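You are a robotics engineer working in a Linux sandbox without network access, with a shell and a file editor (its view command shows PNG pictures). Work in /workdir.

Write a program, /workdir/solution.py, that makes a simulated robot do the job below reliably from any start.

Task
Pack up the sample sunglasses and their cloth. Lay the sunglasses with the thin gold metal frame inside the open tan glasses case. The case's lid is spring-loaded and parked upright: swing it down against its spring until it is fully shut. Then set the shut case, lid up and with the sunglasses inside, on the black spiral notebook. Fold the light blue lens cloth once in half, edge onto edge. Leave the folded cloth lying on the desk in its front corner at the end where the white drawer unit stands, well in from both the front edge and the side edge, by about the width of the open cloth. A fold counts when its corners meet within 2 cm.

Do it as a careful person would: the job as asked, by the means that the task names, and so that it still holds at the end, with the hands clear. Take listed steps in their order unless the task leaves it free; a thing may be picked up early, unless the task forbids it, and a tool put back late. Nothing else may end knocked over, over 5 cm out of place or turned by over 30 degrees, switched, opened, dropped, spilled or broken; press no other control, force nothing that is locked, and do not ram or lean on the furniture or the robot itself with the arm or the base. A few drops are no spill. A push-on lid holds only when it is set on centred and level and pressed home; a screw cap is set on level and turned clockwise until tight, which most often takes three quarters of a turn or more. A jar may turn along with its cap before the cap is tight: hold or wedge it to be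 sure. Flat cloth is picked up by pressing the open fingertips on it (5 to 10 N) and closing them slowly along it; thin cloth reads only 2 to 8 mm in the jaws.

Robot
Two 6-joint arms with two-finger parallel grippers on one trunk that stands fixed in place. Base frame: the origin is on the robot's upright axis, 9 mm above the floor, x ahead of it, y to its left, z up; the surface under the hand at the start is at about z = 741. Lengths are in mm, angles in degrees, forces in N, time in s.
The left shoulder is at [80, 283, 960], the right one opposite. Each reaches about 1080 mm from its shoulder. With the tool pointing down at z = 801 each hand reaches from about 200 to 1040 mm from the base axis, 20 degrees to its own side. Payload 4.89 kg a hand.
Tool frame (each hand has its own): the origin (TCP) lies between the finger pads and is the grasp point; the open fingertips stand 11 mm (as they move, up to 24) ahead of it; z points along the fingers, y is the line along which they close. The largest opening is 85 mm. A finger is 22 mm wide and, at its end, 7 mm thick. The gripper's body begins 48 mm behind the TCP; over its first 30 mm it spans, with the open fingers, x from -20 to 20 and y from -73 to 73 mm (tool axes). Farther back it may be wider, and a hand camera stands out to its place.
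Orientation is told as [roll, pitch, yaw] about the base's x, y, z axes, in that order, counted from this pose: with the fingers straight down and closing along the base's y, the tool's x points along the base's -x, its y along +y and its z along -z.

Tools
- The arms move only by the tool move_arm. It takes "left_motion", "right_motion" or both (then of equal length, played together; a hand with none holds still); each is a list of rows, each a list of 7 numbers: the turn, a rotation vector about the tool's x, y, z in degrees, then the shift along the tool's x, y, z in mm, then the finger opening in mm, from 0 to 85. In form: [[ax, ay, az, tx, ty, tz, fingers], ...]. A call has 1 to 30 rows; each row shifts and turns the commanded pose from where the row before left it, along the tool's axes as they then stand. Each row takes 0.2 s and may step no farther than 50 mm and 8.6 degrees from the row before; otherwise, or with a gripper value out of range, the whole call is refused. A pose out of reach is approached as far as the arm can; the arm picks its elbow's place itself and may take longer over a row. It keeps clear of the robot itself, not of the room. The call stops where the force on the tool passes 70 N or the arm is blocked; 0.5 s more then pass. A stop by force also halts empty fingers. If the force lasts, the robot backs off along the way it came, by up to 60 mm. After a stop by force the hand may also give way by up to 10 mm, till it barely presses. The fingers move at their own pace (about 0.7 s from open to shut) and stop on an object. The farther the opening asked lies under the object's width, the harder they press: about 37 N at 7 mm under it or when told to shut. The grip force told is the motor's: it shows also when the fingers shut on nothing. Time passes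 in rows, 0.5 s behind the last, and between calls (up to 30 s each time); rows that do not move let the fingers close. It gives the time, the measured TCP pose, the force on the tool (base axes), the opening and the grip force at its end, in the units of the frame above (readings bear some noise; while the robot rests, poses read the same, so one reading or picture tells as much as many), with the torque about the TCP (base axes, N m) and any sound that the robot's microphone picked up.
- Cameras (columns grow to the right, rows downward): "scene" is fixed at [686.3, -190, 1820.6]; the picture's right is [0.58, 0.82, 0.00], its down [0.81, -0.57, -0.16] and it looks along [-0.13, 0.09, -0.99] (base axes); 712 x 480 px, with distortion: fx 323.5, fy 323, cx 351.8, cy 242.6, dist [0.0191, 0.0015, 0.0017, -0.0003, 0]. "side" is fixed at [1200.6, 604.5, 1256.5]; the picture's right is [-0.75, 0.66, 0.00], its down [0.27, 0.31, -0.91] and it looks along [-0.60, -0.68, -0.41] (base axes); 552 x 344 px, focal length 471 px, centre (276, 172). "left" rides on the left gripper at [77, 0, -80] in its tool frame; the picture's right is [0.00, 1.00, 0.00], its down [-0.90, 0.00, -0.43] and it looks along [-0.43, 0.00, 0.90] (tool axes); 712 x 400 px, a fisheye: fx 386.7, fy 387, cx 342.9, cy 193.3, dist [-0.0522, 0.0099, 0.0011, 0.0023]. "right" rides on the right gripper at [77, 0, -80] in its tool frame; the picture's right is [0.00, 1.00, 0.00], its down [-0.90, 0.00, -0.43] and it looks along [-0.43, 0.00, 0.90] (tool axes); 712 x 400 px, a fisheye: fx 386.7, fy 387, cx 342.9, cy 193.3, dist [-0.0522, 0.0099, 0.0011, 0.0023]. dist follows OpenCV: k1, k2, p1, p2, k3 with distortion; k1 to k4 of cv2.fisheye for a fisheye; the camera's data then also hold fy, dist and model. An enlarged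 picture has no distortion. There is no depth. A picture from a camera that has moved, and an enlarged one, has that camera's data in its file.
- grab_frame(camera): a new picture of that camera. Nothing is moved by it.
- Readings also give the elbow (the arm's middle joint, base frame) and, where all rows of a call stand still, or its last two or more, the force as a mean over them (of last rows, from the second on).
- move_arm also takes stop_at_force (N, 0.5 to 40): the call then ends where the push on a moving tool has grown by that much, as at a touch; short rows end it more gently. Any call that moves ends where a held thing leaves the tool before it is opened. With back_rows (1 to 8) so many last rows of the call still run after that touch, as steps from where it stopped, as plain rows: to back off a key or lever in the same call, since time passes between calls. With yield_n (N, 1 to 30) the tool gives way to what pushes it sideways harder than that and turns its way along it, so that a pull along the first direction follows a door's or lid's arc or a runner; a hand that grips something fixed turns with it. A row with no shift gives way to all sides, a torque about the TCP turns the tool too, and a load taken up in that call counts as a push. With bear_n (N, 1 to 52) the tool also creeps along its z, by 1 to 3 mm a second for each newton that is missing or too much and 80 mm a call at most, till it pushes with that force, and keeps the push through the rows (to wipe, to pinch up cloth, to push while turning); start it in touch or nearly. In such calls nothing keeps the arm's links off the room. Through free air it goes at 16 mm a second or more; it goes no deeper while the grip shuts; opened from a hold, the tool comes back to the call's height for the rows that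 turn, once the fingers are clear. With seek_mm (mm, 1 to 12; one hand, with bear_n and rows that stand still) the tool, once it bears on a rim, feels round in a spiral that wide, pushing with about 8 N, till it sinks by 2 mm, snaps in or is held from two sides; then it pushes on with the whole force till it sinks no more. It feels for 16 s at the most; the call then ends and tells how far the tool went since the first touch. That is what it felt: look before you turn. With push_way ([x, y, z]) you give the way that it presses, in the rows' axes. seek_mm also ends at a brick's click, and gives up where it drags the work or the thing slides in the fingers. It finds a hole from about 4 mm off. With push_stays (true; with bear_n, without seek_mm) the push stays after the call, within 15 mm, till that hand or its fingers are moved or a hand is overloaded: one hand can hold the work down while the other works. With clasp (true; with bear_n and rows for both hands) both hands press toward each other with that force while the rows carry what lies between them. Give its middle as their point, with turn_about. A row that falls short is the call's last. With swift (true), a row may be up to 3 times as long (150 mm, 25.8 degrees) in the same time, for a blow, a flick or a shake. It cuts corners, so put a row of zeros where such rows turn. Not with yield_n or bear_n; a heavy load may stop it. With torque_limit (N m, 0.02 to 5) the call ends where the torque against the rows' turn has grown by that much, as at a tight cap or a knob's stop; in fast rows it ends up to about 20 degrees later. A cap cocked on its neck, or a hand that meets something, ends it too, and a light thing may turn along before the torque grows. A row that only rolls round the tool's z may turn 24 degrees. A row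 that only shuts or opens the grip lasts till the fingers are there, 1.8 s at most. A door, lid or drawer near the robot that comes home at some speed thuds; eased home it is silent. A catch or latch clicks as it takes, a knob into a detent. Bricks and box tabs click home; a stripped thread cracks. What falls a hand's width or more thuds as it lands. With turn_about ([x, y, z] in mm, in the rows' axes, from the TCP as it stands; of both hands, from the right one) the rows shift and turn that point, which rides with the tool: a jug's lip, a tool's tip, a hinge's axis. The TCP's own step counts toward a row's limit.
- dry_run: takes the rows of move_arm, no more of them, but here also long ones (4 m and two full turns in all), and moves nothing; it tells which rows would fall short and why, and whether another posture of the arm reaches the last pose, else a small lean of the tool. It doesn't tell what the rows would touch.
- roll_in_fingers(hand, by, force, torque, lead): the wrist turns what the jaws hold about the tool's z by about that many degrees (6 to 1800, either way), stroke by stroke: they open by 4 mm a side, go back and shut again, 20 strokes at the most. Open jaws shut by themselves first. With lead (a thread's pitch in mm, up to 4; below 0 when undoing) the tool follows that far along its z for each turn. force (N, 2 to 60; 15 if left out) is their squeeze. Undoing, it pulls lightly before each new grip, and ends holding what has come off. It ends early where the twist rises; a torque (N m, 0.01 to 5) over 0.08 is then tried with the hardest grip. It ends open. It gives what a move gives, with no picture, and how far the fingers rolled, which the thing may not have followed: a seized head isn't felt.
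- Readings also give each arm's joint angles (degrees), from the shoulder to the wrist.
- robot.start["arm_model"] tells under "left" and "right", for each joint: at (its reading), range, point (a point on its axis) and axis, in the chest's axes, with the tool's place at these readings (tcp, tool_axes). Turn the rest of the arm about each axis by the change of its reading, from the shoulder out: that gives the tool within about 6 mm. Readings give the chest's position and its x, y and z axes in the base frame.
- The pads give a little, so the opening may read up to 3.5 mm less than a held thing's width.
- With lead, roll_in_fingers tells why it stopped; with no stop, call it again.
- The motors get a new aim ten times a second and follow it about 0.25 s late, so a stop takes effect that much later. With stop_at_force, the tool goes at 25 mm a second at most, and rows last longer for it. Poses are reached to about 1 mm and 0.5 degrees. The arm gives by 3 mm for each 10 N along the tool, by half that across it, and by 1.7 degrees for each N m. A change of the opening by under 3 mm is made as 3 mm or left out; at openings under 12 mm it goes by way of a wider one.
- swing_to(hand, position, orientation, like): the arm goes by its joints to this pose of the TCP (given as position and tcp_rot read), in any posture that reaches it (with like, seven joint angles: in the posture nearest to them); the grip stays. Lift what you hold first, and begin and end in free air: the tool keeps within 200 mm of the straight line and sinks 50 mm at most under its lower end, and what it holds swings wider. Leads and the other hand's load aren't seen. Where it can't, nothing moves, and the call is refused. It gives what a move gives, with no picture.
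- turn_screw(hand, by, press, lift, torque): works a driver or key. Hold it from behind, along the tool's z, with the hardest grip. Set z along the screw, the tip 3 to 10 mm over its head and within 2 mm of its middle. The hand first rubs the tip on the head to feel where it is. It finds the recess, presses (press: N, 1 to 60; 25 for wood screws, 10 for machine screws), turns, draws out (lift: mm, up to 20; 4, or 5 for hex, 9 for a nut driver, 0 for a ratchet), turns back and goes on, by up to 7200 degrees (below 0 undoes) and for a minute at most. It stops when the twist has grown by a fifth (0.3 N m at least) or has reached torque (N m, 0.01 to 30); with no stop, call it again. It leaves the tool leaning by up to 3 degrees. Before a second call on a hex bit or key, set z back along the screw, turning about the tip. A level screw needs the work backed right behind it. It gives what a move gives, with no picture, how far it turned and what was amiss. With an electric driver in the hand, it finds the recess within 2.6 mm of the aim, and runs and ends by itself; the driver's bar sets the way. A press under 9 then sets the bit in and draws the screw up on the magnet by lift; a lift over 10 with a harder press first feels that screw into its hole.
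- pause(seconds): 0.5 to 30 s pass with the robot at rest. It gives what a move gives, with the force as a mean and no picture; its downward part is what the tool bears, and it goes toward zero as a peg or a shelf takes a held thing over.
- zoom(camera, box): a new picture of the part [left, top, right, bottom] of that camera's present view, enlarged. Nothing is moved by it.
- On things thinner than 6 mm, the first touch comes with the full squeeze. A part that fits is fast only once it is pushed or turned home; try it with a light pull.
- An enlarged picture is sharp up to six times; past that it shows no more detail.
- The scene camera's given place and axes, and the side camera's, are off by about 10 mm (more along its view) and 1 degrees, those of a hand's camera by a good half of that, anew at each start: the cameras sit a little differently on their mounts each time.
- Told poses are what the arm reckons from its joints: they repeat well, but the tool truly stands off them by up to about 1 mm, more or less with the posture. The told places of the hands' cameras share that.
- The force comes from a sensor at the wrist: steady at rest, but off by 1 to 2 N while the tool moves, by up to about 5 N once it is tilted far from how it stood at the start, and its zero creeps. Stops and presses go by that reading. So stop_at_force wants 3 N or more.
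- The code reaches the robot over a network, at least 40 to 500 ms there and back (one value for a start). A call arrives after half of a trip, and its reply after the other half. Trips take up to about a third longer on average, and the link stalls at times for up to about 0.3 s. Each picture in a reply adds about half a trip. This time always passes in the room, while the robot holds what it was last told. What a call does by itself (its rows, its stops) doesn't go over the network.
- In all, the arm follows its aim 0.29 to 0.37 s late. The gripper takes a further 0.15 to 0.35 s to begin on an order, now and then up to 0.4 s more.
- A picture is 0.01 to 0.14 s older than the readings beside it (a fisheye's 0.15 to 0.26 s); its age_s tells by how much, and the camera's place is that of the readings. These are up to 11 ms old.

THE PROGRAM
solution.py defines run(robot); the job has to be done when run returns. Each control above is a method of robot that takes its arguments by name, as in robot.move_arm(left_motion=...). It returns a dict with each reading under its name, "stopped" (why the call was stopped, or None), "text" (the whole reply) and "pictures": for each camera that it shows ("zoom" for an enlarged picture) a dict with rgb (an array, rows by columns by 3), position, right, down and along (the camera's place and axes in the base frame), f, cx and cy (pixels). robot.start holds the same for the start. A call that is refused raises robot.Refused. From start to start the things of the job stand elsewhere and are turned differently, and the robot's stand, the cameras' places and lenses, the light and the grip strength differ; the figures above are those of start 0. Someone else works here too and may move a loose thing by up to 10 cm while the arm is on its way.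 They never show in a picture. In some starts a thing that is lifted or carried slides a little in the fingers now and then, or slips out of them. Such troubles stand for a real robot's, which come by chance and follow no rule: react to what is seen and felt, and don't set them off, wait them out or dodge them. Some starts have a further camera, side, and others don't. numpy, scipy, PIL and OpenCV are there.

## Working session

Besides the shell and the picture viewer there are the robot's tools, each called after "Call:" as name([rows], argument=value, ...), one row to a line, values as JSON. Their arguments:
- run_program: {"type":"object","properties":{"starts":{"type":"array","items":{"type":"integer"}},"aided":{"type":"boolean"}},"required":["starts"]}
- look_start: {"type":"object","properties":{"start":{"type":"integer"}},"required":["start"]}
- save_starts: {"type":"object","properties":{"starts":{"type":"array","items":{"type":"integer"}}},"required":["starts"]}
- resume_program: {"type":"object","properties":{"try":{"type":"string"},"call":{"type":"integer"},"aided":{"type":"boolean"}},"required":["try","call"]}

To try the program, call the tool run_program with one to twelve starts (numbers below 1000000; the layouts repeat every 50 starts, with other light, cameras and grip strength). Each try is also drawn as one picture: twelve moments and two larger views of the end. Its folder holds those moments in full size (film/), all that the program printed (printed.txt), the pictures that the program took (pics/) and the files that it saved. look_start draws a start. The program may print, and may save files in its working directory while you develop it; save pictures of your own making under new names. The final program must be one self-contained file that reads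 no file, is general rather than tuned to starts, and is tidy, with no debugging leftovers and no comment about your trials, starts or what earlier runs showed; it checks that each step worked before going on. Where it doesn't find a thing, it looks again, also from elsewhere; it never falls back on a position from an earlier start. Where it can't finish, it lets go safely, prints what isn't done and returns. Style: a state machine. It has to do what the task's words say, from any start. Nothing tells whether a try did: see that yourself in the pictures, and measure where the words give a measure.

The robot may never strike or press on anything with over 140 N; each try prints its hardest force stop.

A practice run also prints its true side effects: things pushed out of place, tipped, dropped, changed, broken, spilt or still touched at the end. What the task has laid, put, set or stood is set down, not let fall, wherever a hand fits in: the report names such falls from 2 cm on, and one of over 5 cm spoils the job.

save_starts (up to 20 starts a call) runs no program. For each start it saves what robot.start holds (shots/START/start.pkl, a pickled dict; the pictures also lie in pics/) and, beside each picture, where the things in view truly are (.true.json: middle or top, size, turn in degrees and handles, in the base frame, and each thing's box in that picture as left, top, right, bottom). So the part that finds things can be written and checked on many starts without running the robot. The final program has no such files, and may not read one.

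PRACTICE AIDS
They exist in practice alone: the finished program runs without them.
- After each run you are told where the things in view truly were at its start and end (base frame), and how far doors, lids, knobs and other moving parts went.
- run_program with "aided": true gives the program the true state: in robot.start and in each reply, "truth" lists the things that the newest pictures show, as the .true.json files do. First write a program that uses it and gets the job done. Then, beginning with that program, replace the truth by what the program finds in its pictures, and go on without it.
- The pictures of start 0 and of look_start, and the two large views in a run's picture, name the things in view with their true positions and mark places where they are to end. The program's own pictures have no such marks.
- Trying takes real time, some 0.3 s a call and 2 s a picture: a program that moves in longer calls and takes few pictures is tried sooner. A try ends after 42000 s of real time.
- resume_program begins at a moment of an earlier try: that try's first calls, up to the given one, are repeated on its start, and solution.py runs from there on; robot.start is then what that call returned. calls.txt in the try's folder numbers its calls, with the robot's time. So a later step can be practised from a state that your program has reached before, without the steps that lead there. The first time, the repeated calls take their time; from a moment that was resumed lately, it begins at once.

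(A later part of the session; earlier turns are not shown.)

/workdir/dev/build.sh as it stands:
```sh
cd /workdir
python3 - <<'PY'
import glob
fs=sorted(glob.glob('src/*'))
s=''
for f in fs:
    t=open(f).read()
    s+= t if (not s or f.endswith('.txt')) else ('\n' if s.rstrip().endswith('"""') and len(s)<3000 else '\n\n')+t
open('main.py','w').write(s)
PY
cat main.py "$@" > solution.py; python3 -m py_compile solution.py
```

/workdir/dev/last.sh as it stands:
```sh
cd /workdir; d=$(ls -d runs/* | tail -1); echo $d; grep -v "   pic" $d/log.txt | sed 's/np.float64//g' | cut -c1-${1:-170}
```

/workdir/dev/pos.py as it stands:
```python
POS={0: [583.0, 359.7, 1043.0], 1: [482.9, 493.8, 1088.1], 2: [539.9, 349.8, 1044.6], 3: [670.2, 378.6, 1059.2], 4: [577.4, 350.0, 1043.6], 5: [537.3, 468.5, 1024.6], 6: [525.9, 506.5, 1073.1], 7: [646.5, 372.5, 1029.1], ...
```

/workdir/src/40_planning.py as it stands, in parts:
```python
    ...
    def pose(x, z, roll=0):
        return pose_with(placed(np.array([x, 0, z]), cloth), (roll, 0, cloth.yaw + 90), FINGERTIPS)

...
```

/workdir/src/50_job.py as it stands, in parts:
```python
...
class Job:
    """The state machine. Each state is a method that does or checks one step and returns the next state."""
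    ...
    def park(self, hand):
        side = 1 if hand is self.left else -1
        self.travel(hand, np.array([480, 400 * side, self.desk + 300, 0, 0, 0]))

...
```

```bash
cd /workdir && bash dev/last.sh | grep "runs\|STATE [nts]\|STATE cen\|frame\|END\|STUCK\|INHAND" | head -14; bash dev/last.sh | grep -m1 -A8 "STATE centre"; grep -B3 "STATE find_corner" runs/020_start28/log.txt | head -3; grep " 14[0-9]\.. s" runs/020_start28/calls.txt; grep "TRUE" runs/020_start28/log.txt | sed 's/np.float64//g; s/array//g' | cut -c1-130
```

```text
runs/030_start29
   frame ('[488.7 314.9 759.3] 65.7 score 0.00 err [ 2.   0.1 -0.3]', array([143. ,  41.5]), array([79.7, 27.3])) (1, [766.0, 788.0])
STATE centre_glasses desk 759.3 100 
   frame ('[488.7 323.2 759.3] 57.5 score 0.00 err [ 2.3  0.5 -1.5]', array([144.5,  40.8]), array([73.7, 24.2])) (1, [766.0, 788.0])
STATE shut_lid desk 759.3 100 
END 168.8 {'check_open_case': 2, 'centre_glasses': 1, 'shut_lid': 1, 'press_lid_home': 1, 'check_shut_case': 1}
STATE centre_glasses desk 759.3 100 
  124.3 l [488.8, 315.1, 839.5] [-0.1, -0.3, -35.9] F [0.7, 1.0, -0.2] open 60.5 0.0  
  129.2 l [489.3, 315.3, 805.5] [0.0, 0.2, -35.9] F [-0.2, 0.2, 0.4] open 60.5 0.3 {'stop_at_force': 3} stopped in row 20 (left hand): the force on the tool changed by as
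  131.6 l [491.3, 323.5, 804.8] [-0.2, 0.1, -48.0] F [0.0, -1.0, 2.1] open 60.7 0.7 {'bear_n': 2} 
      MOVED gold sunglasses [488. 313. 777.] [488. 321. 777.] 59.0 1 
STATE check_open_case desk 759.3 100 
  133.7 l [490.8, 322.7, 908.4] [0.0, 0.0, -48.0] F [0.0, 0.2, -2.0] open 60.5 0.1  
  136.7 l [540.9, 323.7, 979.6] [0.1, 17.1, -0.1] F [-0.2, 0.3, -0.9] open 85.1 0.0  
   find open case [490.5 323.6 759.3] -126.1 score 1.00 err [-0.8  0.  -0.1]
   find shut case [334.3 -33.  746. ] 1.4 score 0.74 err [ 0.7 -1.   0.4]
   find shut case [335.7 -32.9 759. ] 1.6 score 0.99 err [-0.7 -1.1  0.6]
  141.6 l [479.3, 400.5, 1045.4] [0.0, 0.2, 0.2] F [0.9, -0.2, -0.8] open 85.3 0.0  
78 141.6 s move_arm
79 145.7 s move_arm
80 145.7 s grab_frame
81 146.3 s grab_frame
82 148.5 s move_arm
83 148.6 s grab_frame
   cloth (([ 450.6, -226. ,  746. ]), (6.3), ([149.3, 149.1]), (0.97)) TRUE gaps [-149.  -16.    0.] [-149.  -15.    0.] top 0
   cloth (([ 450.8, -226.2,  746. ]), (6.2), ([150.1, 150.5]), (0.97)) TRUE gaps [-149.  -16.    0.] [-149.  -15.    0.] top 0
   cloth (([ 438.4, -228.3,  746. ]), (6.7), ([151., 151.]), (0.93)) TRUE gaps [-144.  -20.   17.] [-147.  -13.   16.] top 17
   cloth (([ 443.6, -228.2,  746. ]), (7.1), ([ 81.3, 151.6]), (0.86)) TRUE gaps [16. -4.  0.] [11.  6.  0.] top 9
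   cloth (([ 439.7, -229.1,  746. ]), (9.6), ([ 79.3, 151.6]), (0.84)) TRUE gaps [  8. -26.   0.] [7. 8. 0.] top 15
   cloth (([ 446.1, -228.2,  746. ]), (8.9), ([ 79.2, 151.5]), (0.84)) TRUE gaps [  8. -25.   0.] [6. 9. 0.] top 15
   cloth (([ 453.7, -227.2,  746. ]), (6.3), ([ 79.4, 151.7]), (0.83)) TRUE gaps [  7. -24.   0.] [6. 9. 0.] top 15
   cloth (([ 432.5, -225.4,  746. ]), (11.1), ([ 69.2, 156.3]), (0.86)) TRUE gaps [-15. -35.  13.] [ 6.  9. -4.] top 22
   cloth (([ 447.4, -224.9,  746. ]), (27.8), ([ 61. , 153.2]), (0.85)) TRUE gaps [ -3. -33.  19.] [-11.   7.  -3.] top 22
   cloth (([ 466.9, -225.7,  746. ]), (4.6), ([ 92.5, 150.1]), (0.71)) TRUE gaps [-79. -28.  26.] [-25.  22. -20.] top 30
   cloth (([ 464. , -212.9,  746. ]), (13.9), ([ 69.2, 156.7]), (0.65)) TRUE gaps [-40. -10.   7.] [-19.  14.   8.] top 29
```

```bash
cd /workdir && cat > dev/cdrops.py <<'EOF'
_n=[0]; _start=[None]
def _first(job):
    _start[0]=min(POS,key=lambda s:np.abs(np.array(POS[s])-job.left.pose[:3]).sum()); return job.survey
def _redirect(job,state):
    if state==job.check_open_case: job.park(job.left); return job.find_corner
    if state==job.check_shut_case: return None
    return state
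_fw=folding_ways
def folding_ways(*a):
    s,f=_fw(*a); _n[0]+=1
    return (s,f[:CUT[_start[0]]]) if _n[0]==1 else (s,f)
Job.VISITS=6
EOF
echo 'CUT=dict(zip([2,3,4,5,6,7],[2,6,9,12,15,18]))' > dev/d2.py; bash dev/build.sh dev/hooks.py dev/pos.py dev/cdrops.py dev/d2.py
cat > dev/cl.sh <<'EOF'
cd /workdir; for d in runs/$1_*; do echo "== $d"; grep "TRUE\|bear_n': 7\|STUCK\|held thing" $d/log.txt | tail -n +3 | sed 's/np.float64//g; s/array//g; s/.*open \([0-9. ]*\){.bear.*/pinch \1/; s/.*held thing.*/SLIP/; s/   cloth ((\[[^]]*\]),//' | cut -c1-110; done
EOF
```

```text
(no output)
```

Call:
run_program(starts=[2,3,4,5,6,7], aided=true)

```text
start 2: the program ran to its end; ended at 253 s after 90 calls; force stops 0; side effects: none; picture: runs/031_start2/film.png
truly, at the start (base frame, mm): gold sunglasses middle [448.0, 403.0, 762.0], turned -69.0 degrees; tan case top [521.0, 231.0, 748.0], turned -135.0 degrees; tan case lid middle [564.0, 188.0, 804.0], turned to 100.0 degrees (shut 0.0, open 100.0); tan glasses case middle [521.0, 231.0, 757.0], turned -135.0 degrees; notebook middle [384.0, 25.0, 752.0], turned -74.0 degrees; lens cloth middle [471.0, -199.0, 746.0], its own corners [[391.0, -129.0, 746.0], [402.0, -279.0, 746.0], [552.0, -268.0, 746.0], [541.0, -119.0, 746.0]], 100% lying open; desk right corner top [471.0, -204.0, 746.0], turned -90.0 degrees; eraser middle [671.0, -28.0, 752.0], turned -20.0 degrees; caliper slide middle [668.0, -135.0, 749.0], slid to 0.0 (shut 0.0, open 150.0); gold sunglasses outer arm middle [465.0, 396.0, 748.0], turned to 1.2 degrees (shut 0.0, open 86.0); gold sunglasses inner arm middle [454.0, 419.0, 753.0], turned to -0.0 degrees (shut 0.0, open 86.0); caliper middle [665.0, -202.0, 748.0],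 turned -90.0 degrees; black felt pen cap middle [727.0, 120.0, 752.0], turned -120.0 degrees; ruler roller middle [846.0, 224.0, 755.0], turned to 0.1 degrees (shut 0.0, open 360.0); rolling ruler middle [864.0, 234.0, 756.0], turned -60.0 degrees
truly, at the end (base frame, mm): gold sunglasses middle [448.0, 403.0, 762.0], turned -69.0 degrees; tan case top [521.0, 231.0, 748.0], turned -135.0 degrees; tan case lid middle [564.0, 188.0, 804.0], turned to 100.0 degrees (shut 0.0, open 100.0); tan glasses case middle [521.0, 231.0, 757.0], turned -135.0 degrees; notebook middle [384.0, 25.0, 752.0], turned -74.0 degrees; lens cloth middle [477.0, -203.0, 751.0], its own corners [[473.0, -129.0, 747.0], [464.0, -274.0, 748.0], [518.0, -272.0, 759.0], [527.0, -146.0, 746.0]], 46% lying open; desk right corner top [471.0, -204.0, 746.0], turned -90.0 degrees; caliper middle [665.0, -202.0, 748.0], turned -90.0 degrees; caliper slide middle [668.0, -135.0, 749.0], slid to 0.0 (shut 0.0, open 150.0); gold sunglasses outer arm middle [465.0, 396.0, 748.0], turned to 1.2 degrees (shut 0.0, open 86.0); eraser middle [671.0, -28.0, 752.0], turned -20.0 degrees; black felt pen cap middle [727.0, 120.0, 752.0], turned -120.0 degrees
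truly, parts that move: tan case lid turns from 0 (shut) to 100 (open) degrees: 100 at the start, 100 to 100 on the way, 100 at the end; caliper slide slides from 0 (shut) to 150 (open) mm: 0 at the start, 0 to 0 on the way, 0 at the end; gold sunglasses outer arm turns from 0 (shut) to 86 (open) degrees: 1.2 at the start, 1.2 to 1.2 on the way, 1.2 at the end; gold sunglasses inner arm turns from 0 (shut) to 86 (open) degrees: -0 at the start, -0 to -0 on the way, -0 at the end; ruler roller turns from 0 (shut) to 360 (open) degrees: 0.1 at the start, 0.1 to 0.1 on the way, 0.1 at the end
Stopped because no progress at 'check_cloth'. Not done: lay the sunglasses in the case; shut the lid; set the case on the notebook; fold the cloth and leave it in the desk's corner.

start 3: the program ran to its end; ended at 137 s after 59 calls; force stops 0; side effects: none; picture: runs/031_start3/film.png
truly, at the start (base frame, mm): gold sunglasses middle [347.0, 315.0, 770.0], turned -122.0 degrees; tan case top [541.0, 215.0, 756.0], turned -141.0 degrees; tan case lid middle [580.0, 168.0, 812.0], turned to 100.0 degrees (shut 0.0, open 100.0); tan glasses case middle [541.0, 215.0, 765.0], turned -141.0 degrees; notebook middle [452.0, -24.0, 760.0], turned 74.0 degrees; lens cloth middle [446.0, -207.0, 754.0], its own corners [[374.0, -129.0, 754.0], [369.0, -279.0, 754.0], [519.0, -285.0, 754.0], [524.0, -135.0, 754.0]], 100% lying open; desk right corner top [446.0, -212.0, 754.0], turned -96.0 degrees; caliper middle [639.0, -231.0, 756.0], turned -96.0 degrees; caliper slide middle [648.0, -164.0, 757.0], slid to 0.0 (shut 0.0, open 150.0); eraser middle [663.0, -59.0, 760.0], turned -26.0 degrees; black felt pen middle [914.0, 411.0, 759.0], turned -55.0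 degrees; ruler roller middle [864.0, 174.0, 763.0], turned to 0.1 degrees (shut 0.0, open 360.0); rolling ruler middle [883.0, 182.0, 764.0], turned -67.0 degrees; sunglasses sketch middle [912.0, 514.0, 754.0], its own corners [[743.0, 564.0, 754.0], [821.0, 363.0, 754.0], [1081.0, 464.0, 754.0], [1003.0, 666.0, 754.0]], 100% lying open; black felt pen cap middle [734.0, 82.0, 760.0], turned -126.0 degrees; gold sunglasses inner arm middle [363.0, 320.0, 761.0], turned to -0.0 degrees (shut 0.0, open 86.0)
truly, at the end (base frame, mm): gold sunglasses middle [347.0, 315.0, 770.0], turned -122.0 degrees; tan case top [541.0, 215.0, 756.0], turned -141.0 degrees; tan case lid middle [580.0, 168.0, 812.0], turned to 100.0 degrees (shut 0.0, open 100.0); tan glasses case middle [541.0, 215.0, 765.0], turned -141.0 degrees; notebook middle [452.0, -24.0, 760.0], turned 74.0 degrees; lens cloth middle [432.0, -210.0, 761.0], its own corners [[422.0, -135.0, 756.0], [398.0, -278.0, 756.0], [466.0, -285.0, 754.0], [486.0, -149.0, 754.0]], 46% lying open; desk right corner top [446.0, -212.0, 754.0], turned -96.0 degrees; gold sunglasses inner arm middle [363.0, 320.0, 761.0], turned to -0.0 degrees (shut 0.0, open 86.0); gold sunglasses outer arm middle [352.0, 298.0, 756.0], turned to 1.2 degrees (shut 0.0, open 86.0); caliper middle [639.0, -231.0, 756.0], turned -96.0 degrees; caliper slide middle [648.0, -164.0, 757.0], slid to 0.0 (shut 0.0, open 150.0)
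truly, parts that move: tan case lid turns from 0 (shut) to 100 (open) degrees: 100 at the start, 100 to 100 on the way, 100 at the end; caliper slide slides from 0 (shut) to 150 (open) mm: 0 at the start, 0 to 0 on the way, 0 at the end; ruler roller turns from 0 (shut) to 360 (open) degrees: 0.1 at the start, 0.1 to 0.1 on the way, 0.1 at the end; gold sunglasses inner arm turns from 0 (shut) to 86 (open) degrees: -0 at the start, -0 to -0 on the way, -0 at the end; gold sunglasses outer arm turns from 0 (shut) to 86 (open) degrees: 1.2 at the start, 1.2 to 1.2 on the way, 1.2 at the end

start 4: the program ran to its end; ended at 191 s after 85 calls; force stops 0; side effects: none; picture: runs/031_start4/film.png
truly, at the start (base frame, mm): gold sunglasses middle [406.0, 319.0, 774.0], turned -48.0 degrees; tan case top [580.0, 247.0, 760.0], turned -145.0 degrees; tan case lid middle [615.0, 196.0, 816.0], turned to 100.0 degrees (shut 0.0, open 100.0); tan glasses case middle [580.0, 247.0, 768.0], turned -145.0 degrees; notebook middle [468.0, 22.0, 764.0], turned 168.0 degrees; lens cloth middle [474.0, -221.0, 758.0], its own corners [[403.0, -143.0, 758.0], [396.0, -293.0, 758.0], [546.0, -299.0, 758.0], [552.0, -150.0, 758.0]], 100% lying open; desk right corner top [474.0, -226.0, 757.0], turned -97.0 degrees; gold sunglasses outer arm middle [424.0, 319.0, 760.0], turned to 1.2 degrees (shut 0.0, open 86.0); gold sunglasses inner arm middle [405.0, 336.0, 765.0], turned to -0.0 degrees (shut 0.0, open 86.0); eraser middle [692.0, -75.0, 764.0], turned -27.0 degrees; caliper slide middle [677.0, -180.0, 761.0], slid to 0.0 (shut 0.0, open 150.0); caliper middle [667.0, -247.0, 760.0], turned -97.0 degrees; black felt pen cap middle [764.0, 66.0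, 764.0], turned -127.0 degrees
truly, at the end (base frame, mm): gold sunglasses middle [406.0, 319.0, 774.0], turned -48.0 degrees; tan case top [580.0, 247.0, 760.0], turned -145.0 degrees; tan case lid middle [615.0, 196.0, 816.0], turned to 100.0 degrees (shut 0.0, open 100.0); tan glasses case middle [580.0, 247.0, 768.0], turned -145.0 degrees; notebook middle [468.0, 22.0, 764.0], turned 168.0 degrees; lens cloth middle [487.0, -221.0, 764.0], its own corners [[448.0, -144.0, 771.0], [443.0, -288.0, 771.0], [524.0, -300.0, 763.0], [548.0, -166.0, 760.0]], 54% lying open; desk right corner top [474.0, -226.0, 757.0], turned -97.0 degrees; caliper middle [667.0, -247.0, 760.0], turned -97.0 degrees; caliper slide middle [677.0, -180.0, 761.0], slid to 0.0 (shut 0.0, open 150.0); eraser middle [692.0, -75.0, 764.0], turned -27.0 degrees; gold sunglasses inner arm middle [405.0, 336.0, 765.0], turned to -0.0 degrees (shut 0.0, open 86.0); gold sunglasses outer arm middle [424.0, 319.0, 760.0], turned to 1.2 degrees (shut 0.0, open 86.0); black felt pen cap middle [764.0, 66.0, 764.0], turned -127.0 degrees
truly, parts that move: tan case lid turns from 0 (shut) to 100 (open) degrees: 100 at the start, 100 to 100 on the way, 100 at the end; gold sunglasses outer arm turns from 0 (shut) to 86 (open) degrees: 1.2 at the start, 1.2 to 1.2 on the way, 1.2 at the end; gold sunglasses inner arm turns from 0 (shut) to 86 (open) degrees: -0 at the start, -0 to -0 on the way, -0 at the end; caliper slide slides from 0 (shut) to 150 (open) mm: 0 at the start, 0 to 0 on the way, 0 at the end
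Stopped because no progress at 'check_cloth'. Not done: lay the sunglasses in the case; shut the lid; set the case on the notebook; fold the cloth and leave it in the desk's corner.

start 5: the program ran to its end; ended at 340 s after 106 calls; force stops 0; side effects: none; picture: runs/031_start5/film.png
truly, at the start (base frame, mm): gold sunglasses middle [439.0, 495.0, 771.0], turned 161.0 degrees; tan case top [448.0, 345.0, 757.0], turned -130.0 degrees; tan case lid middle [495.0, 306.0, 813.0], turned to 100.0 degrees (shut 0.0, open 100.0); tan glasses case middle [448.0, 345.0, 765.0], turned -130.0 degrees; notebook middle [489.0, 83.0, 761.0], turned 83.0 degrees; lens cloth middle [480.0, -116.0, 755.0], its own corners [[395.0, -53.0, 755.0], [416.0, -201.0, 755.0], [565.0, -180.0, 755.0], [544.0, -32.0, 755.0]], 100% lying open; desk right corner top [480.0, -121.0, 754.0], turned -86.0 degrees; gold sunglasses inner arm middle [448.0, 480.0, 762.0], turned to -0.0 degrees (shut 0.0, open 86.0); gold sunglasses outer arm middle [424.0, 486.0, 757.0], turned to 1.2 degrees (shut 0.0, open 86.0); caliper slide middle [672.0, -39.0, 758.0], slid to 0.0 (shut 0.0, open 150.0); eraser middle [667.0, 67.0, 761.0], turned -16.0 degrees; caliper middle [674.0, -107.0, 757.0], turned -86.0 degrees; black felt pen cap middle [712.0, 219.0, 761.0], turned -116.0 degrees; black felt pen middle [832.0, 575.0, 760.0], turned -44.0 degrees; ruler roller middle [824.0, 332.0, 763.0], turned to 0.1 degrees (shut 0.0, open 360.0); rolling ruler middle [841.0, 343.0, 765.0], turned -56.0 degrees
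truly, at the end (base frame, mm): gold sunglasses middle [439.0, 495.0, 771.0], turned 161.0 degrees; tan case top [448.0, 345.0, 757.0], turned -130.0 degrees; tan case lid middle [495.0, 306.0, 813.0], turned to 100.0 degrees (shut 0.0, open 100.0); tan glasses case middle [448.0, 345.0, 765.0], turned -130.0 degrees; notebook middle [489.0, 83.0, 761.0], turned 83.0 degrees; lens cloth middle [476.0, -108.0, 764.0], its own corners [[442.0, -31.0, 770.0], [428.0, -175.0, 760.0], [480.0, -138.0, 766.0], [499.0, -77.0, 755.0]], 42% lying open; desk right corner top [480.0, -121.0, 754.0], turned -86.0 degrees; caliper middle [674.0, -107.0, 757.0], turned -86.0 degrees; caliper slide middle [672.0, -39.0, 758.0], slid to 0.0 (shut 0.0, open 150.0); eraser middle [667.0, 67.0, 761.0], turned -16.0 degrees; gold sunglasses inner arm middle [448.0, 480.0, 762.0], turned to -0.0 degrees (shut 0.0, open 86.0); gold sunglasses outer arm middle [424.0, 486.0, 757.0], turned to 1.2 degrees (shut 0.0, open 86.0); black felt pen cap middle [712.0, 219.0, 761.0], turned -116.0 degrees
truly, parts that move: tan case lid turns from 0 (shut) to 100 (open) degrees: 100 at the start, 100 to 100 on the way, 100 at the end; gold sunglasses inner arm turns from 0 (shut) to 86 (open) degrees: -0 at the start, -0 to -0 on the way, -0 at the end; gold sunglasses outer arm turns from 0 (shut) to 86 (open) degrees: 1.2 at the start, 1.2 to 1.2 on the way, 1.2 at the end; caliper slide slides from 0 (shut) to 150 (open) mm: 0 at the start, 0 to 0 on the way, 0 at the end; ruler roller turns from 0 (shut) to 360 (open) degrees: 0.1 at the start, 0.1 to 0.1 on the way, 0.1 at the end
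Stopped because no progress at 'check_cloth'. Not done: lay the sunglasses in the case; shut the lid; set the case on the notebook; fold the cloth and leave it in the desk's corner.

start 6: the program ran to its end; ended at 75 s after 35 calls; force stops 0; side effects: none; picture: runs/031_start6/film.png
truly, at the start (base frame, mm): gold sunglasses middle [396.0, 487.0, 758.0], turned -66.0 degrees; tan case top [507.0, 287.0, 744.0], turned -105.0 degrees; tan case lid middle [566.0, 272.0, 800.0], turned to 100.0 degrees (shut 0.0, open 100.0); tan glasses case middle [507.0, 287.0, 753.0], turned -105.0 degrees; notebook middle [528.0, 64.0, 748.0], turned 101.0 degrees; lens cloth middle [533.0, -161.0, 742.0], its own corners [[448.0, -97.0, 742.0], [469.0, -246.0, 742.0], [618.0, -224.0, 742.0], [596.0, -76.0, 742.0]], 100% lying open; desk right corner top [533.0, -166.0, 742.0], turned -86.0 degrees; eraser middle [720.0, 23.0, 748.0], turned -16.0 degrees; caliper slide middle [724.0, -83.0, 745.0], slid to 0.0 (shut 0.0, open 150.0); caliper middle [727.0, -151.0, 744.0], turned -86.0 degrees; gold sunglasses inner arm middle [401.0, 503.0, 749.0], turned to -0.0 degrees (shut 0.0, open 86.0); gold sunglasses outer arm middle [414.0, 481.0, 744.0], turned to 1.2 degrees (shut 0.0, open 86.0); black felt pen cap middle [765.0, 175.0, 748.0], turned -116.0 degrees
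truly, at the end (base frame, mm): gold sunglasses middle [396.0, 487.0, 758.0], turned -66.0 degrees; tan case top [507.0, 287.0, 744.0], turned -105.0 degrees; tan case lid middle [566.0, 272.0, 800.0], turned to 100.0 degrees (shut 0.0, open 100.0); tan glasses case middle [507.0, 287.0, 753.0], turned -105.0 degrees; notebook middle [528.0, 64.0, 748.0], turned 101.0 degrees; lens cloth middle [525.0, -164.0, 745.0], its own corners [[551.0, -90.0, 742.0], [563.0, -234.0, 742.0], [573.0, -234.0, 742.0], [555.0, -85.0, 742.0]], 54% lying open; desk right corner top [533.0, -166.0, 742.0], turned -86.0 degrees; gold sunglasses outer arm middle [414.0, 481.0, 744.0], turned to 1.2 degrees (shut 0.0, open 86.0); gold sunglasses inner arm middle [401.0, 503.0, 749.0], turned to -0.0 degrees (shut 0.0, open 86.0)
truly, parts that move: tan case lid turns from 0 (shut) to 100 (open) degrees: 100 at the start, 100 to 100 on the way, 100 at the end; caliper slide slides from 0 (shut) to 150 (open) mm: 0 at the start, 0 to 0 on the way, 0 at the end; gold sunglasses inner arm turns from 0 (shut) to 86 (open) degrees: -0 at the start, -0 to -0 on the way, -0 at the end; gold sunglasses outer arm turns from 0 (shut) to 86 (open) degrees: 1.2 at the start, 1.2 to 1.2 on the way, 1.2 at the end

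start 7: the program ran to its end; ended at 77 s after 35 calls; force stops 0; side effects: none; picture: runs/031_start7/film.png
truly, at the start (base frame, mm): gold sunglasses middle [453.0, 368.0, 758.0], turned -151.0 degrees; tan case top [559.0, 194.0, 744.0], turned -137.0 degrees; tan case lid middle [600.0, 149.0, 800.0], turned to 100.0 degrees (shut 0.0, open 100.0); tan glasses case middle [559.0, 194.0, 753.0], turned -137.0 degrees; notebook middle [409.0, -27.0, 748.0], turned 6.0 degrees; lens cloth middle [491.0, -234.0, 742.0], its own corners [[414.0, -161.0, 742.0], [419.0, -311.0, 742.0], [568.0, -307.0, 742.0], [564.0, -157.0, 742.0]], 100% lying open; desk right corner top [491.0, -239.0, 742.0], turned -92.0 degrees; caliper slide middle [690.0, -178.0, 745.0], slid to 0.0 (shut 0.0, open 150.0); caliper middle [685.0, -246.0, 744.0], turned -92.0 degrees; eraser middle [698.0, -72.0, 748.0], turned -22.0 degrees; gold sunglasses inner arm middle [470.0, 365.0, 749.0], turned to -0.0 degrees (shut 0.0, open 86.0); gold sunglasses outer arm middle [449.0, 350.0, 744.0], turned to 1.2 degrees (shut 0.0, open 86.0); black felt pen middle [918.0, 413.0, 747.0], turned -51.0 degrees; black felt pen cap middle [760.0, 74.0, 748.0], turned -122.0 degrees; sunglasses sketch middle [909.0, 516.0, 742.0], its own corners [[737.0, 555.0, 742.0], [829.0, 359.0, 742.0], [1082.0, 477.0, 742.0], [990.0, 673.0, 742.0]], 100% lying open; ruler roller middle [883.0, 173.0, 751.0], turned to 0.1 degrees (shut 0.0, open 360.0)
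truly, at the end (base frame, mm): gold sunglasses middle [453.0, 368.0, 758.0], turned -151.0 degrees; tan case top [559.0, 194.0, 744.0], turned -137.0 degrees; tan case lid middle [600.0, 149.0, 800.0], turned to 100.0 degrees (shut 0.0, open 100.0); tan glasses case middle [559.0, 194.0, 753.0], turned -137.0 degrees; notebook middle [409.0, -27.0, 748.0], turned 6.0 degrees; lens cloth middle [485.0, -236.0, 744.0], its own corners [[521.0, -163.0, 742.0], [523.0, -307.0, 742.0], [522.0, -311.0, 742.0], [521.0, -161.0, 742.0]], 52% lying open; desk right corner top [491.0, -239.0, 742.0], turned -92.0 degrees; gold sunglasses inner arm middle [470.0, 365.0, 749.0], turned to -0.0 degrees (shut 0.0, open 86.0); gold sunglasses outer arm middle [449.0, 350.0, 744.0], turned to 1.2 degrees (shut 0.0, open 86.0); caliper middle [685.0, -246.0, 744.0], turned -92.0 degrees; caliper slide middle [690.0, -178.0, 745.0], slid to 0.0 (shut 0.0, open 150.0)
truly, parts that move: tan case lid turns from 0 (shut) to 100 (open) degrees: 100 at the start, 100 to 100 on the way, 100 at the end; caliper slide slides from 0 (shut) to 150 (open) mm: 0 at the start, 0 to 0 on the way, 0 at the end; gold sunglasses inner arm turns from 0 (shut) to 86 (open) degrees: -0 at the start, -0 to -0 on the way, -0 at the end; gold sunglasses outer arm turns from 0 (shut) to 86 (open) degrees: 1.2 at the start, 1.2 to 1.2 on the way, 1.2 at the end; ruler roller turns from 0 (shut) to 360 (open) degrees: 0.1 at the start, 0.1 to 0.1 on the way, 0.1 at the end
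```

```bash
bash /workdir/dev/cl.sh 031
```

```text
== runs/031_start2
pinch 1.6 6.3 
 (3.9), ([149.9, 148.7]), (0.93)) TRUE gaps [-146.  -14.   16.] [-148.   -7.   13.] top 16
 (4.1), ([148.6, 148.7]), (0.94)) TRUE gaps [-146.  -14.   16.] [-148.   -7.   13.] top 16
 (4.0), ([147. , 149.1]), (0.95)) TRUE gaps [-146.  -14.   16.] [-148.   -7.   13.] top 16
 (4.1), ([148.6, 148.7]), (0.94)) TRUE gaps [-146.  -14.   16.] [-148.   -7.   13.] top 16
pinch 1.6 6.8 
 (3.2), ([ 74.2, 153.4]), (0.84)) TRUE gaps [-54.   5.   1.] [-45.  -2.   0.] top 17
pinch 1.6 36.2 
 (-6.8), ([ 73.2, 151.2]), (0.81)) TRUE gaps [-49.  21.   1.] [-50.   1.   0.] top 19
pinch 0.0 28.7 
 (-4.7), ([ 77.2, 150. ]), (0.8)) TRUE gaps [-53.  19.   1.] [-54.   0. -11.] top 15
pinch 0.0 25.6 
== runs/031_start3
pinch 1.7 39.6 
 (-3.2), ([150.6, 149.2]), (0.93)) TRUE gaps [-145.    5.   18.] [-146.   13.   16.] top 18
 (-3.4), ([148.8, 149.3]), (0.95)) TRUE gaps [-145.    5.   18.] [-146.   13.   16.] top 18
 (-3.5), ([147.4, 149.7]), (0.95)) TRUE gaps [-145.    5.   18.] [-146.   13.   16.] top 18
 (-3.5), ([148.7, 149.3]), (0.95)) TRUE gaps [-145.    5.   18.] [-146.   13.   16.] top 18
pinch 1.7 40.0 
 (-8.6), ([ 72.8, 153.8]), (0.87)) TRUE gaps [-64.  14.   2.] [-68.   7.   2.] top 18
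 (-9.6), ([ 82.6, 156.8]), (0.89)) TRUE gaps [-64.  14.   2.] [-68.   7.   2.] top 18
== runs/031_start4
pinch 1.6 28.8 
 (-4.2), ([149.7, 149.1]), (0.93)) TRUE gaps [-148.    8.   14.] [-146.   16.   15.] top 15
 (-4.2), ([149.4, 149.2]), (0.95)) TRUE gaps [-148.    8.   14.] [-146.   16.   15.] top 15
 (-4.3), ([147.8, 149. ]), (0.95)) TRUE gaps [-148.    9.   14.] [-146.   15.   15.] top 15
 (-4.3), ([149.4, 148.9]), (0.95)) TRUE gaps [-148.    9.   14.] [-146.   15.   15.] top 15
pinch 1.6 29.4 
 (0.0), ([ 95., 154.]), (0.77)) TRUE gaps [-97.  14.  14.] [-79.   6.  13.] top 18
pinch 0.0 22.5 
 (0.0), ([ 95., 155.]), (0.78)) TRUE gaps [-98.  11.  13.] [-78.   7.  10.] top 24
pinch 0.0 23.1 
 (-0.8), ([ 97.3, 157.6]), (0.74)) TRUE gaps [-100.   20.   13.] [-79.  11.   9.] top 23
pinch 0.0 21.8 
== runs/031_start5
pinch 1.5 42.9 
 (7.0), ([106.7, 153.9]), (0.95)) TRUE gaps [-67. -10.   0.] [-65.  -4.   0.] top 13
pinch 1.5 42.5 
 (1.3), ([ 61.3, 156.3]), (0.81)) TRUE gaps [-63.   6.  -4.] [-64.  -6.   4.] top 20
pinch 1.5 43.4 
 (0.0), ([ 75., 163.]), (0.79)) TRUE gaps [-64.  42.   3.] [-57. -43.  11.] top 35
pinch 2.0 11.1 
 (-1.3), ([ 86.3, 151.8]), (0.85)) TRUE gaps [-72.  40.   6.] [-63. -42.   4.] top 27
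pinch 2.0 7.3 
 (6.3), ([ 78.3, 150.2]), (0.83)) TRUE gaps [-73.  32.  13.] [-45. -48.  -4.] top 25
pinch 1.5 42.8 
== runs/031_start6
pinch 2.0 4.1 
 (6.0), ([ 76.7, 152.5]), (0.96)) TRUE gaps [-4. -5.  0.] [-10.   0.   0.] top 10
 (6.8), ([ 72. , 154.8]), (0.94)) TRUE gaps [-4. -5.  0.] [-10.   0.   0.] top 10
== runs/031_start7
pinch 1.6 42.8 
 (0.9), ([ 74.3, 149.3]), (0.98)) TRUE gaps [ 0. -2.  0.] [1. 4. 0.] top 9
 (2.4), ([ 74.6, 150.7]), (0.94)) TRUE gaps [ 0. -2.  0.] [1. 4. 0.] top 9
```

```bash
cd /workdir && ls src dev && wc -l src/* && cat src/60_cloth.py.txt
```

```text
dev:
base.py
build.sh
cal.pkl
cdrops.py
cl.sh
common.py
crop.py
d1.py
d2.py
drops.py
e1.py
e2.py
e3.py
e4.py
e5.py
e6.py
e7.py
ed.py
hooks.py
last.sh
lib.py
m.png
m2.png
m_scene.png
mkresume.py
mont.py
pos.py
rep.py
stop_lid.py
t1.py
t10.py
t11.py
t12.py
t13.py
t14.py
t15.py
t2.py
t3.py
t4.py
t5.py
t6.py
t7.py
t8.py
t9.py
x1.py
x2.py
xr.py

src:
10_geometry.py
20_finding.py
30_motion.py
40_planning.py
50_job.py
60_cloth.py.txt
  191 src/10_geometry.py
  303 src/20_finding.py
   68 src/30_motion.py
  155 src/40_planning.py
  384 src/50_job.py
  101 src/60_cloth.py.txt
 1202 total

    # States: the cloth

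    def find_corner(self):
        """Finds the desk's corner, and from it the place for the folded cloth."""
        for place in LOOKOUTS["right"]:
            view = self.view_of(self.right, self.on_desk(place) - [30, 60, 0], 500)
            corner = find_desk_corner(view, self.desk)
            if corner:
                self.cloth_place = placed(np.array([CLOTH_INSET, CLOTH_INSET, 0]), corner)
                self.cloth = find_cloth(view, self.cloth_place, 250)
                return self.check_cloth
        raise Stuck("no picture shows the desk's corner")

    def check_cloth(self):
        """Looks at the cloth from above: is it in its place, and is it half as wide as it is long?"""
        self.cloth, _ = self.locate(self.right, "lens cloth", self.cloth, find_cloth)
        if apart(self.cloth.centre, self.cloth_place) > 40:
            return self.slide_cloth
        halved = (np.abs(self.cloth.size - (CLOTH_SIZE / 2, CLOTH_SIZE)) < (8, 12)).all()
        return self.check_corners if halved and len(self.cloth.points) > 0.87 * self.cloth.size.prod() else self.fold_cloth

    def press_on_cloth(self, x, y):
        """Sets the open fingertips on the cloth, either side of a point of it."""
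        touch = pose_with(placed(np.array([x, y, 0]), self.cloth), (0, 0, self.cloth.yaw), UP * tip_ahead(85))
        self.travel(self.right, shifted(touch, UP * 50))
        self.right.feel(shifted(touch, -UP * 10))

    def slide_cloth(self):
        hand = self.right
        self.press_on_cloth(0, 0)
        if lowest_tip(hand.pose, 85) < self.desk + 8:
            hand.move(hand.pose, hand.pose, shifted(hand.pose, self.cloth_place - self.cloth.centre), step=5, bear_n=5)
        return self.check_cloth

    def fold_cloth(self):
        """Pinches the middle of an edge, draws the cloth out flat, and lays that edge on the opposite one.

        A cloth that no longer lies smooth is taken by its far edge and lifted first, so that it falls open."""
        hand, cloth = self.right, self.cloth
        rumpled = self.cloth_handled or cloth.size.min() < CLOTH_SIZE - 15

        def pinching(height):
            inset = cloth.size[0] / 2 - PINCH_DEPTH - min(2 * self.missed_pinches, 6) + PINCH_OPENING / 2
            point = placed(np.array([inset if rumpled else -inset, 0, height]), cloth)
            return pose_with(point, (0, 0, cloth.yaw + 90), FINGERTIPS)

        self.travel(hand, pinching(45), PINCH_OPENING)
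        if not rumpled:
            seen = track(hand.look(), CLOTH_OUTLINE, outward(CLOTH_OUTLINE), Spot(cloth.centre, cloth.yaw, 1))
            if seen is None:
                return self.check_cloth
            cloth = cloth._replace(centre=seen.centre, yaw=seen.yaw, size=(CLOTH_SIZE, CLOTH_SIZE))
        hand.move(pinching(12), step=12)
        hand.feel(pinching(-10))
        hand.grip(PINCH_OPENING, PINCH_OPENING, 21, 17, 13, 0, 0, bear_n=7)
        hand.move(pinching(6), step=6)
        if hand.opening > CLOTH_THICKNESS:
            self.cloth_handled = True
            spreading, folding = folding_ways(cloth, self.cloth_place, rumpled)
            if hand.move(*spreading, step=6):
                hand.move(*folding)
        else:
            self.missed_pinches += 1
        hand.grip(14)
        hand.move(backed(hand.pose, 40), step=8)
        return self.check_cloth

    def check_corners(self):
        """Looks across the folded cloth at a slant, and presses down a corner that stands up."""
        view = self.view_of(self.right, self.cloth.centre, 300, self.cloth.yaw, 50)
        seen = find_cloth(view, self.cloth.centre, 60)
        if seen is None:
            return self.check_cloth
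        x, y, _ = local_to(self.cloth, seen.points).T
        edge = self.cloth.size[0] / 2
        for side in (-1, 1):
            if ((x > edge + 10) & (side * y > 55)).any():
                self.press_on_cloth(edge, 20 * side)
                return self.check_cloth
        self.done.add("cloth")
        self.park(self.right)
        return self.check_shut_case

    def let_go(self):
        """Sets down whatever a hand still holds and takes both hands clear."""
        for hand in (self.left, self.right):
            if hand.squeeze > 5 or hand.asked == 0:
                hand.feel(at_height(hand.pose, self.desk), force=4, step=4)
                hand.grip(min(85, hand.opening + 12))
            hand.move(at_height(hand.pose, max(hand.pose[2], self.desk + 200)), step=15)


def run(robot):
    job = Job(robot)
    try:
        job.run()
    except (Stuck, robot.Refused) as reason:
        undone = "; ".join(words for step, words in STEPS.items() if step not in job.done)
        print(f"Stopped because {reason}. Not done: {undone or 'the last check'}.")
        job.let_go()
```

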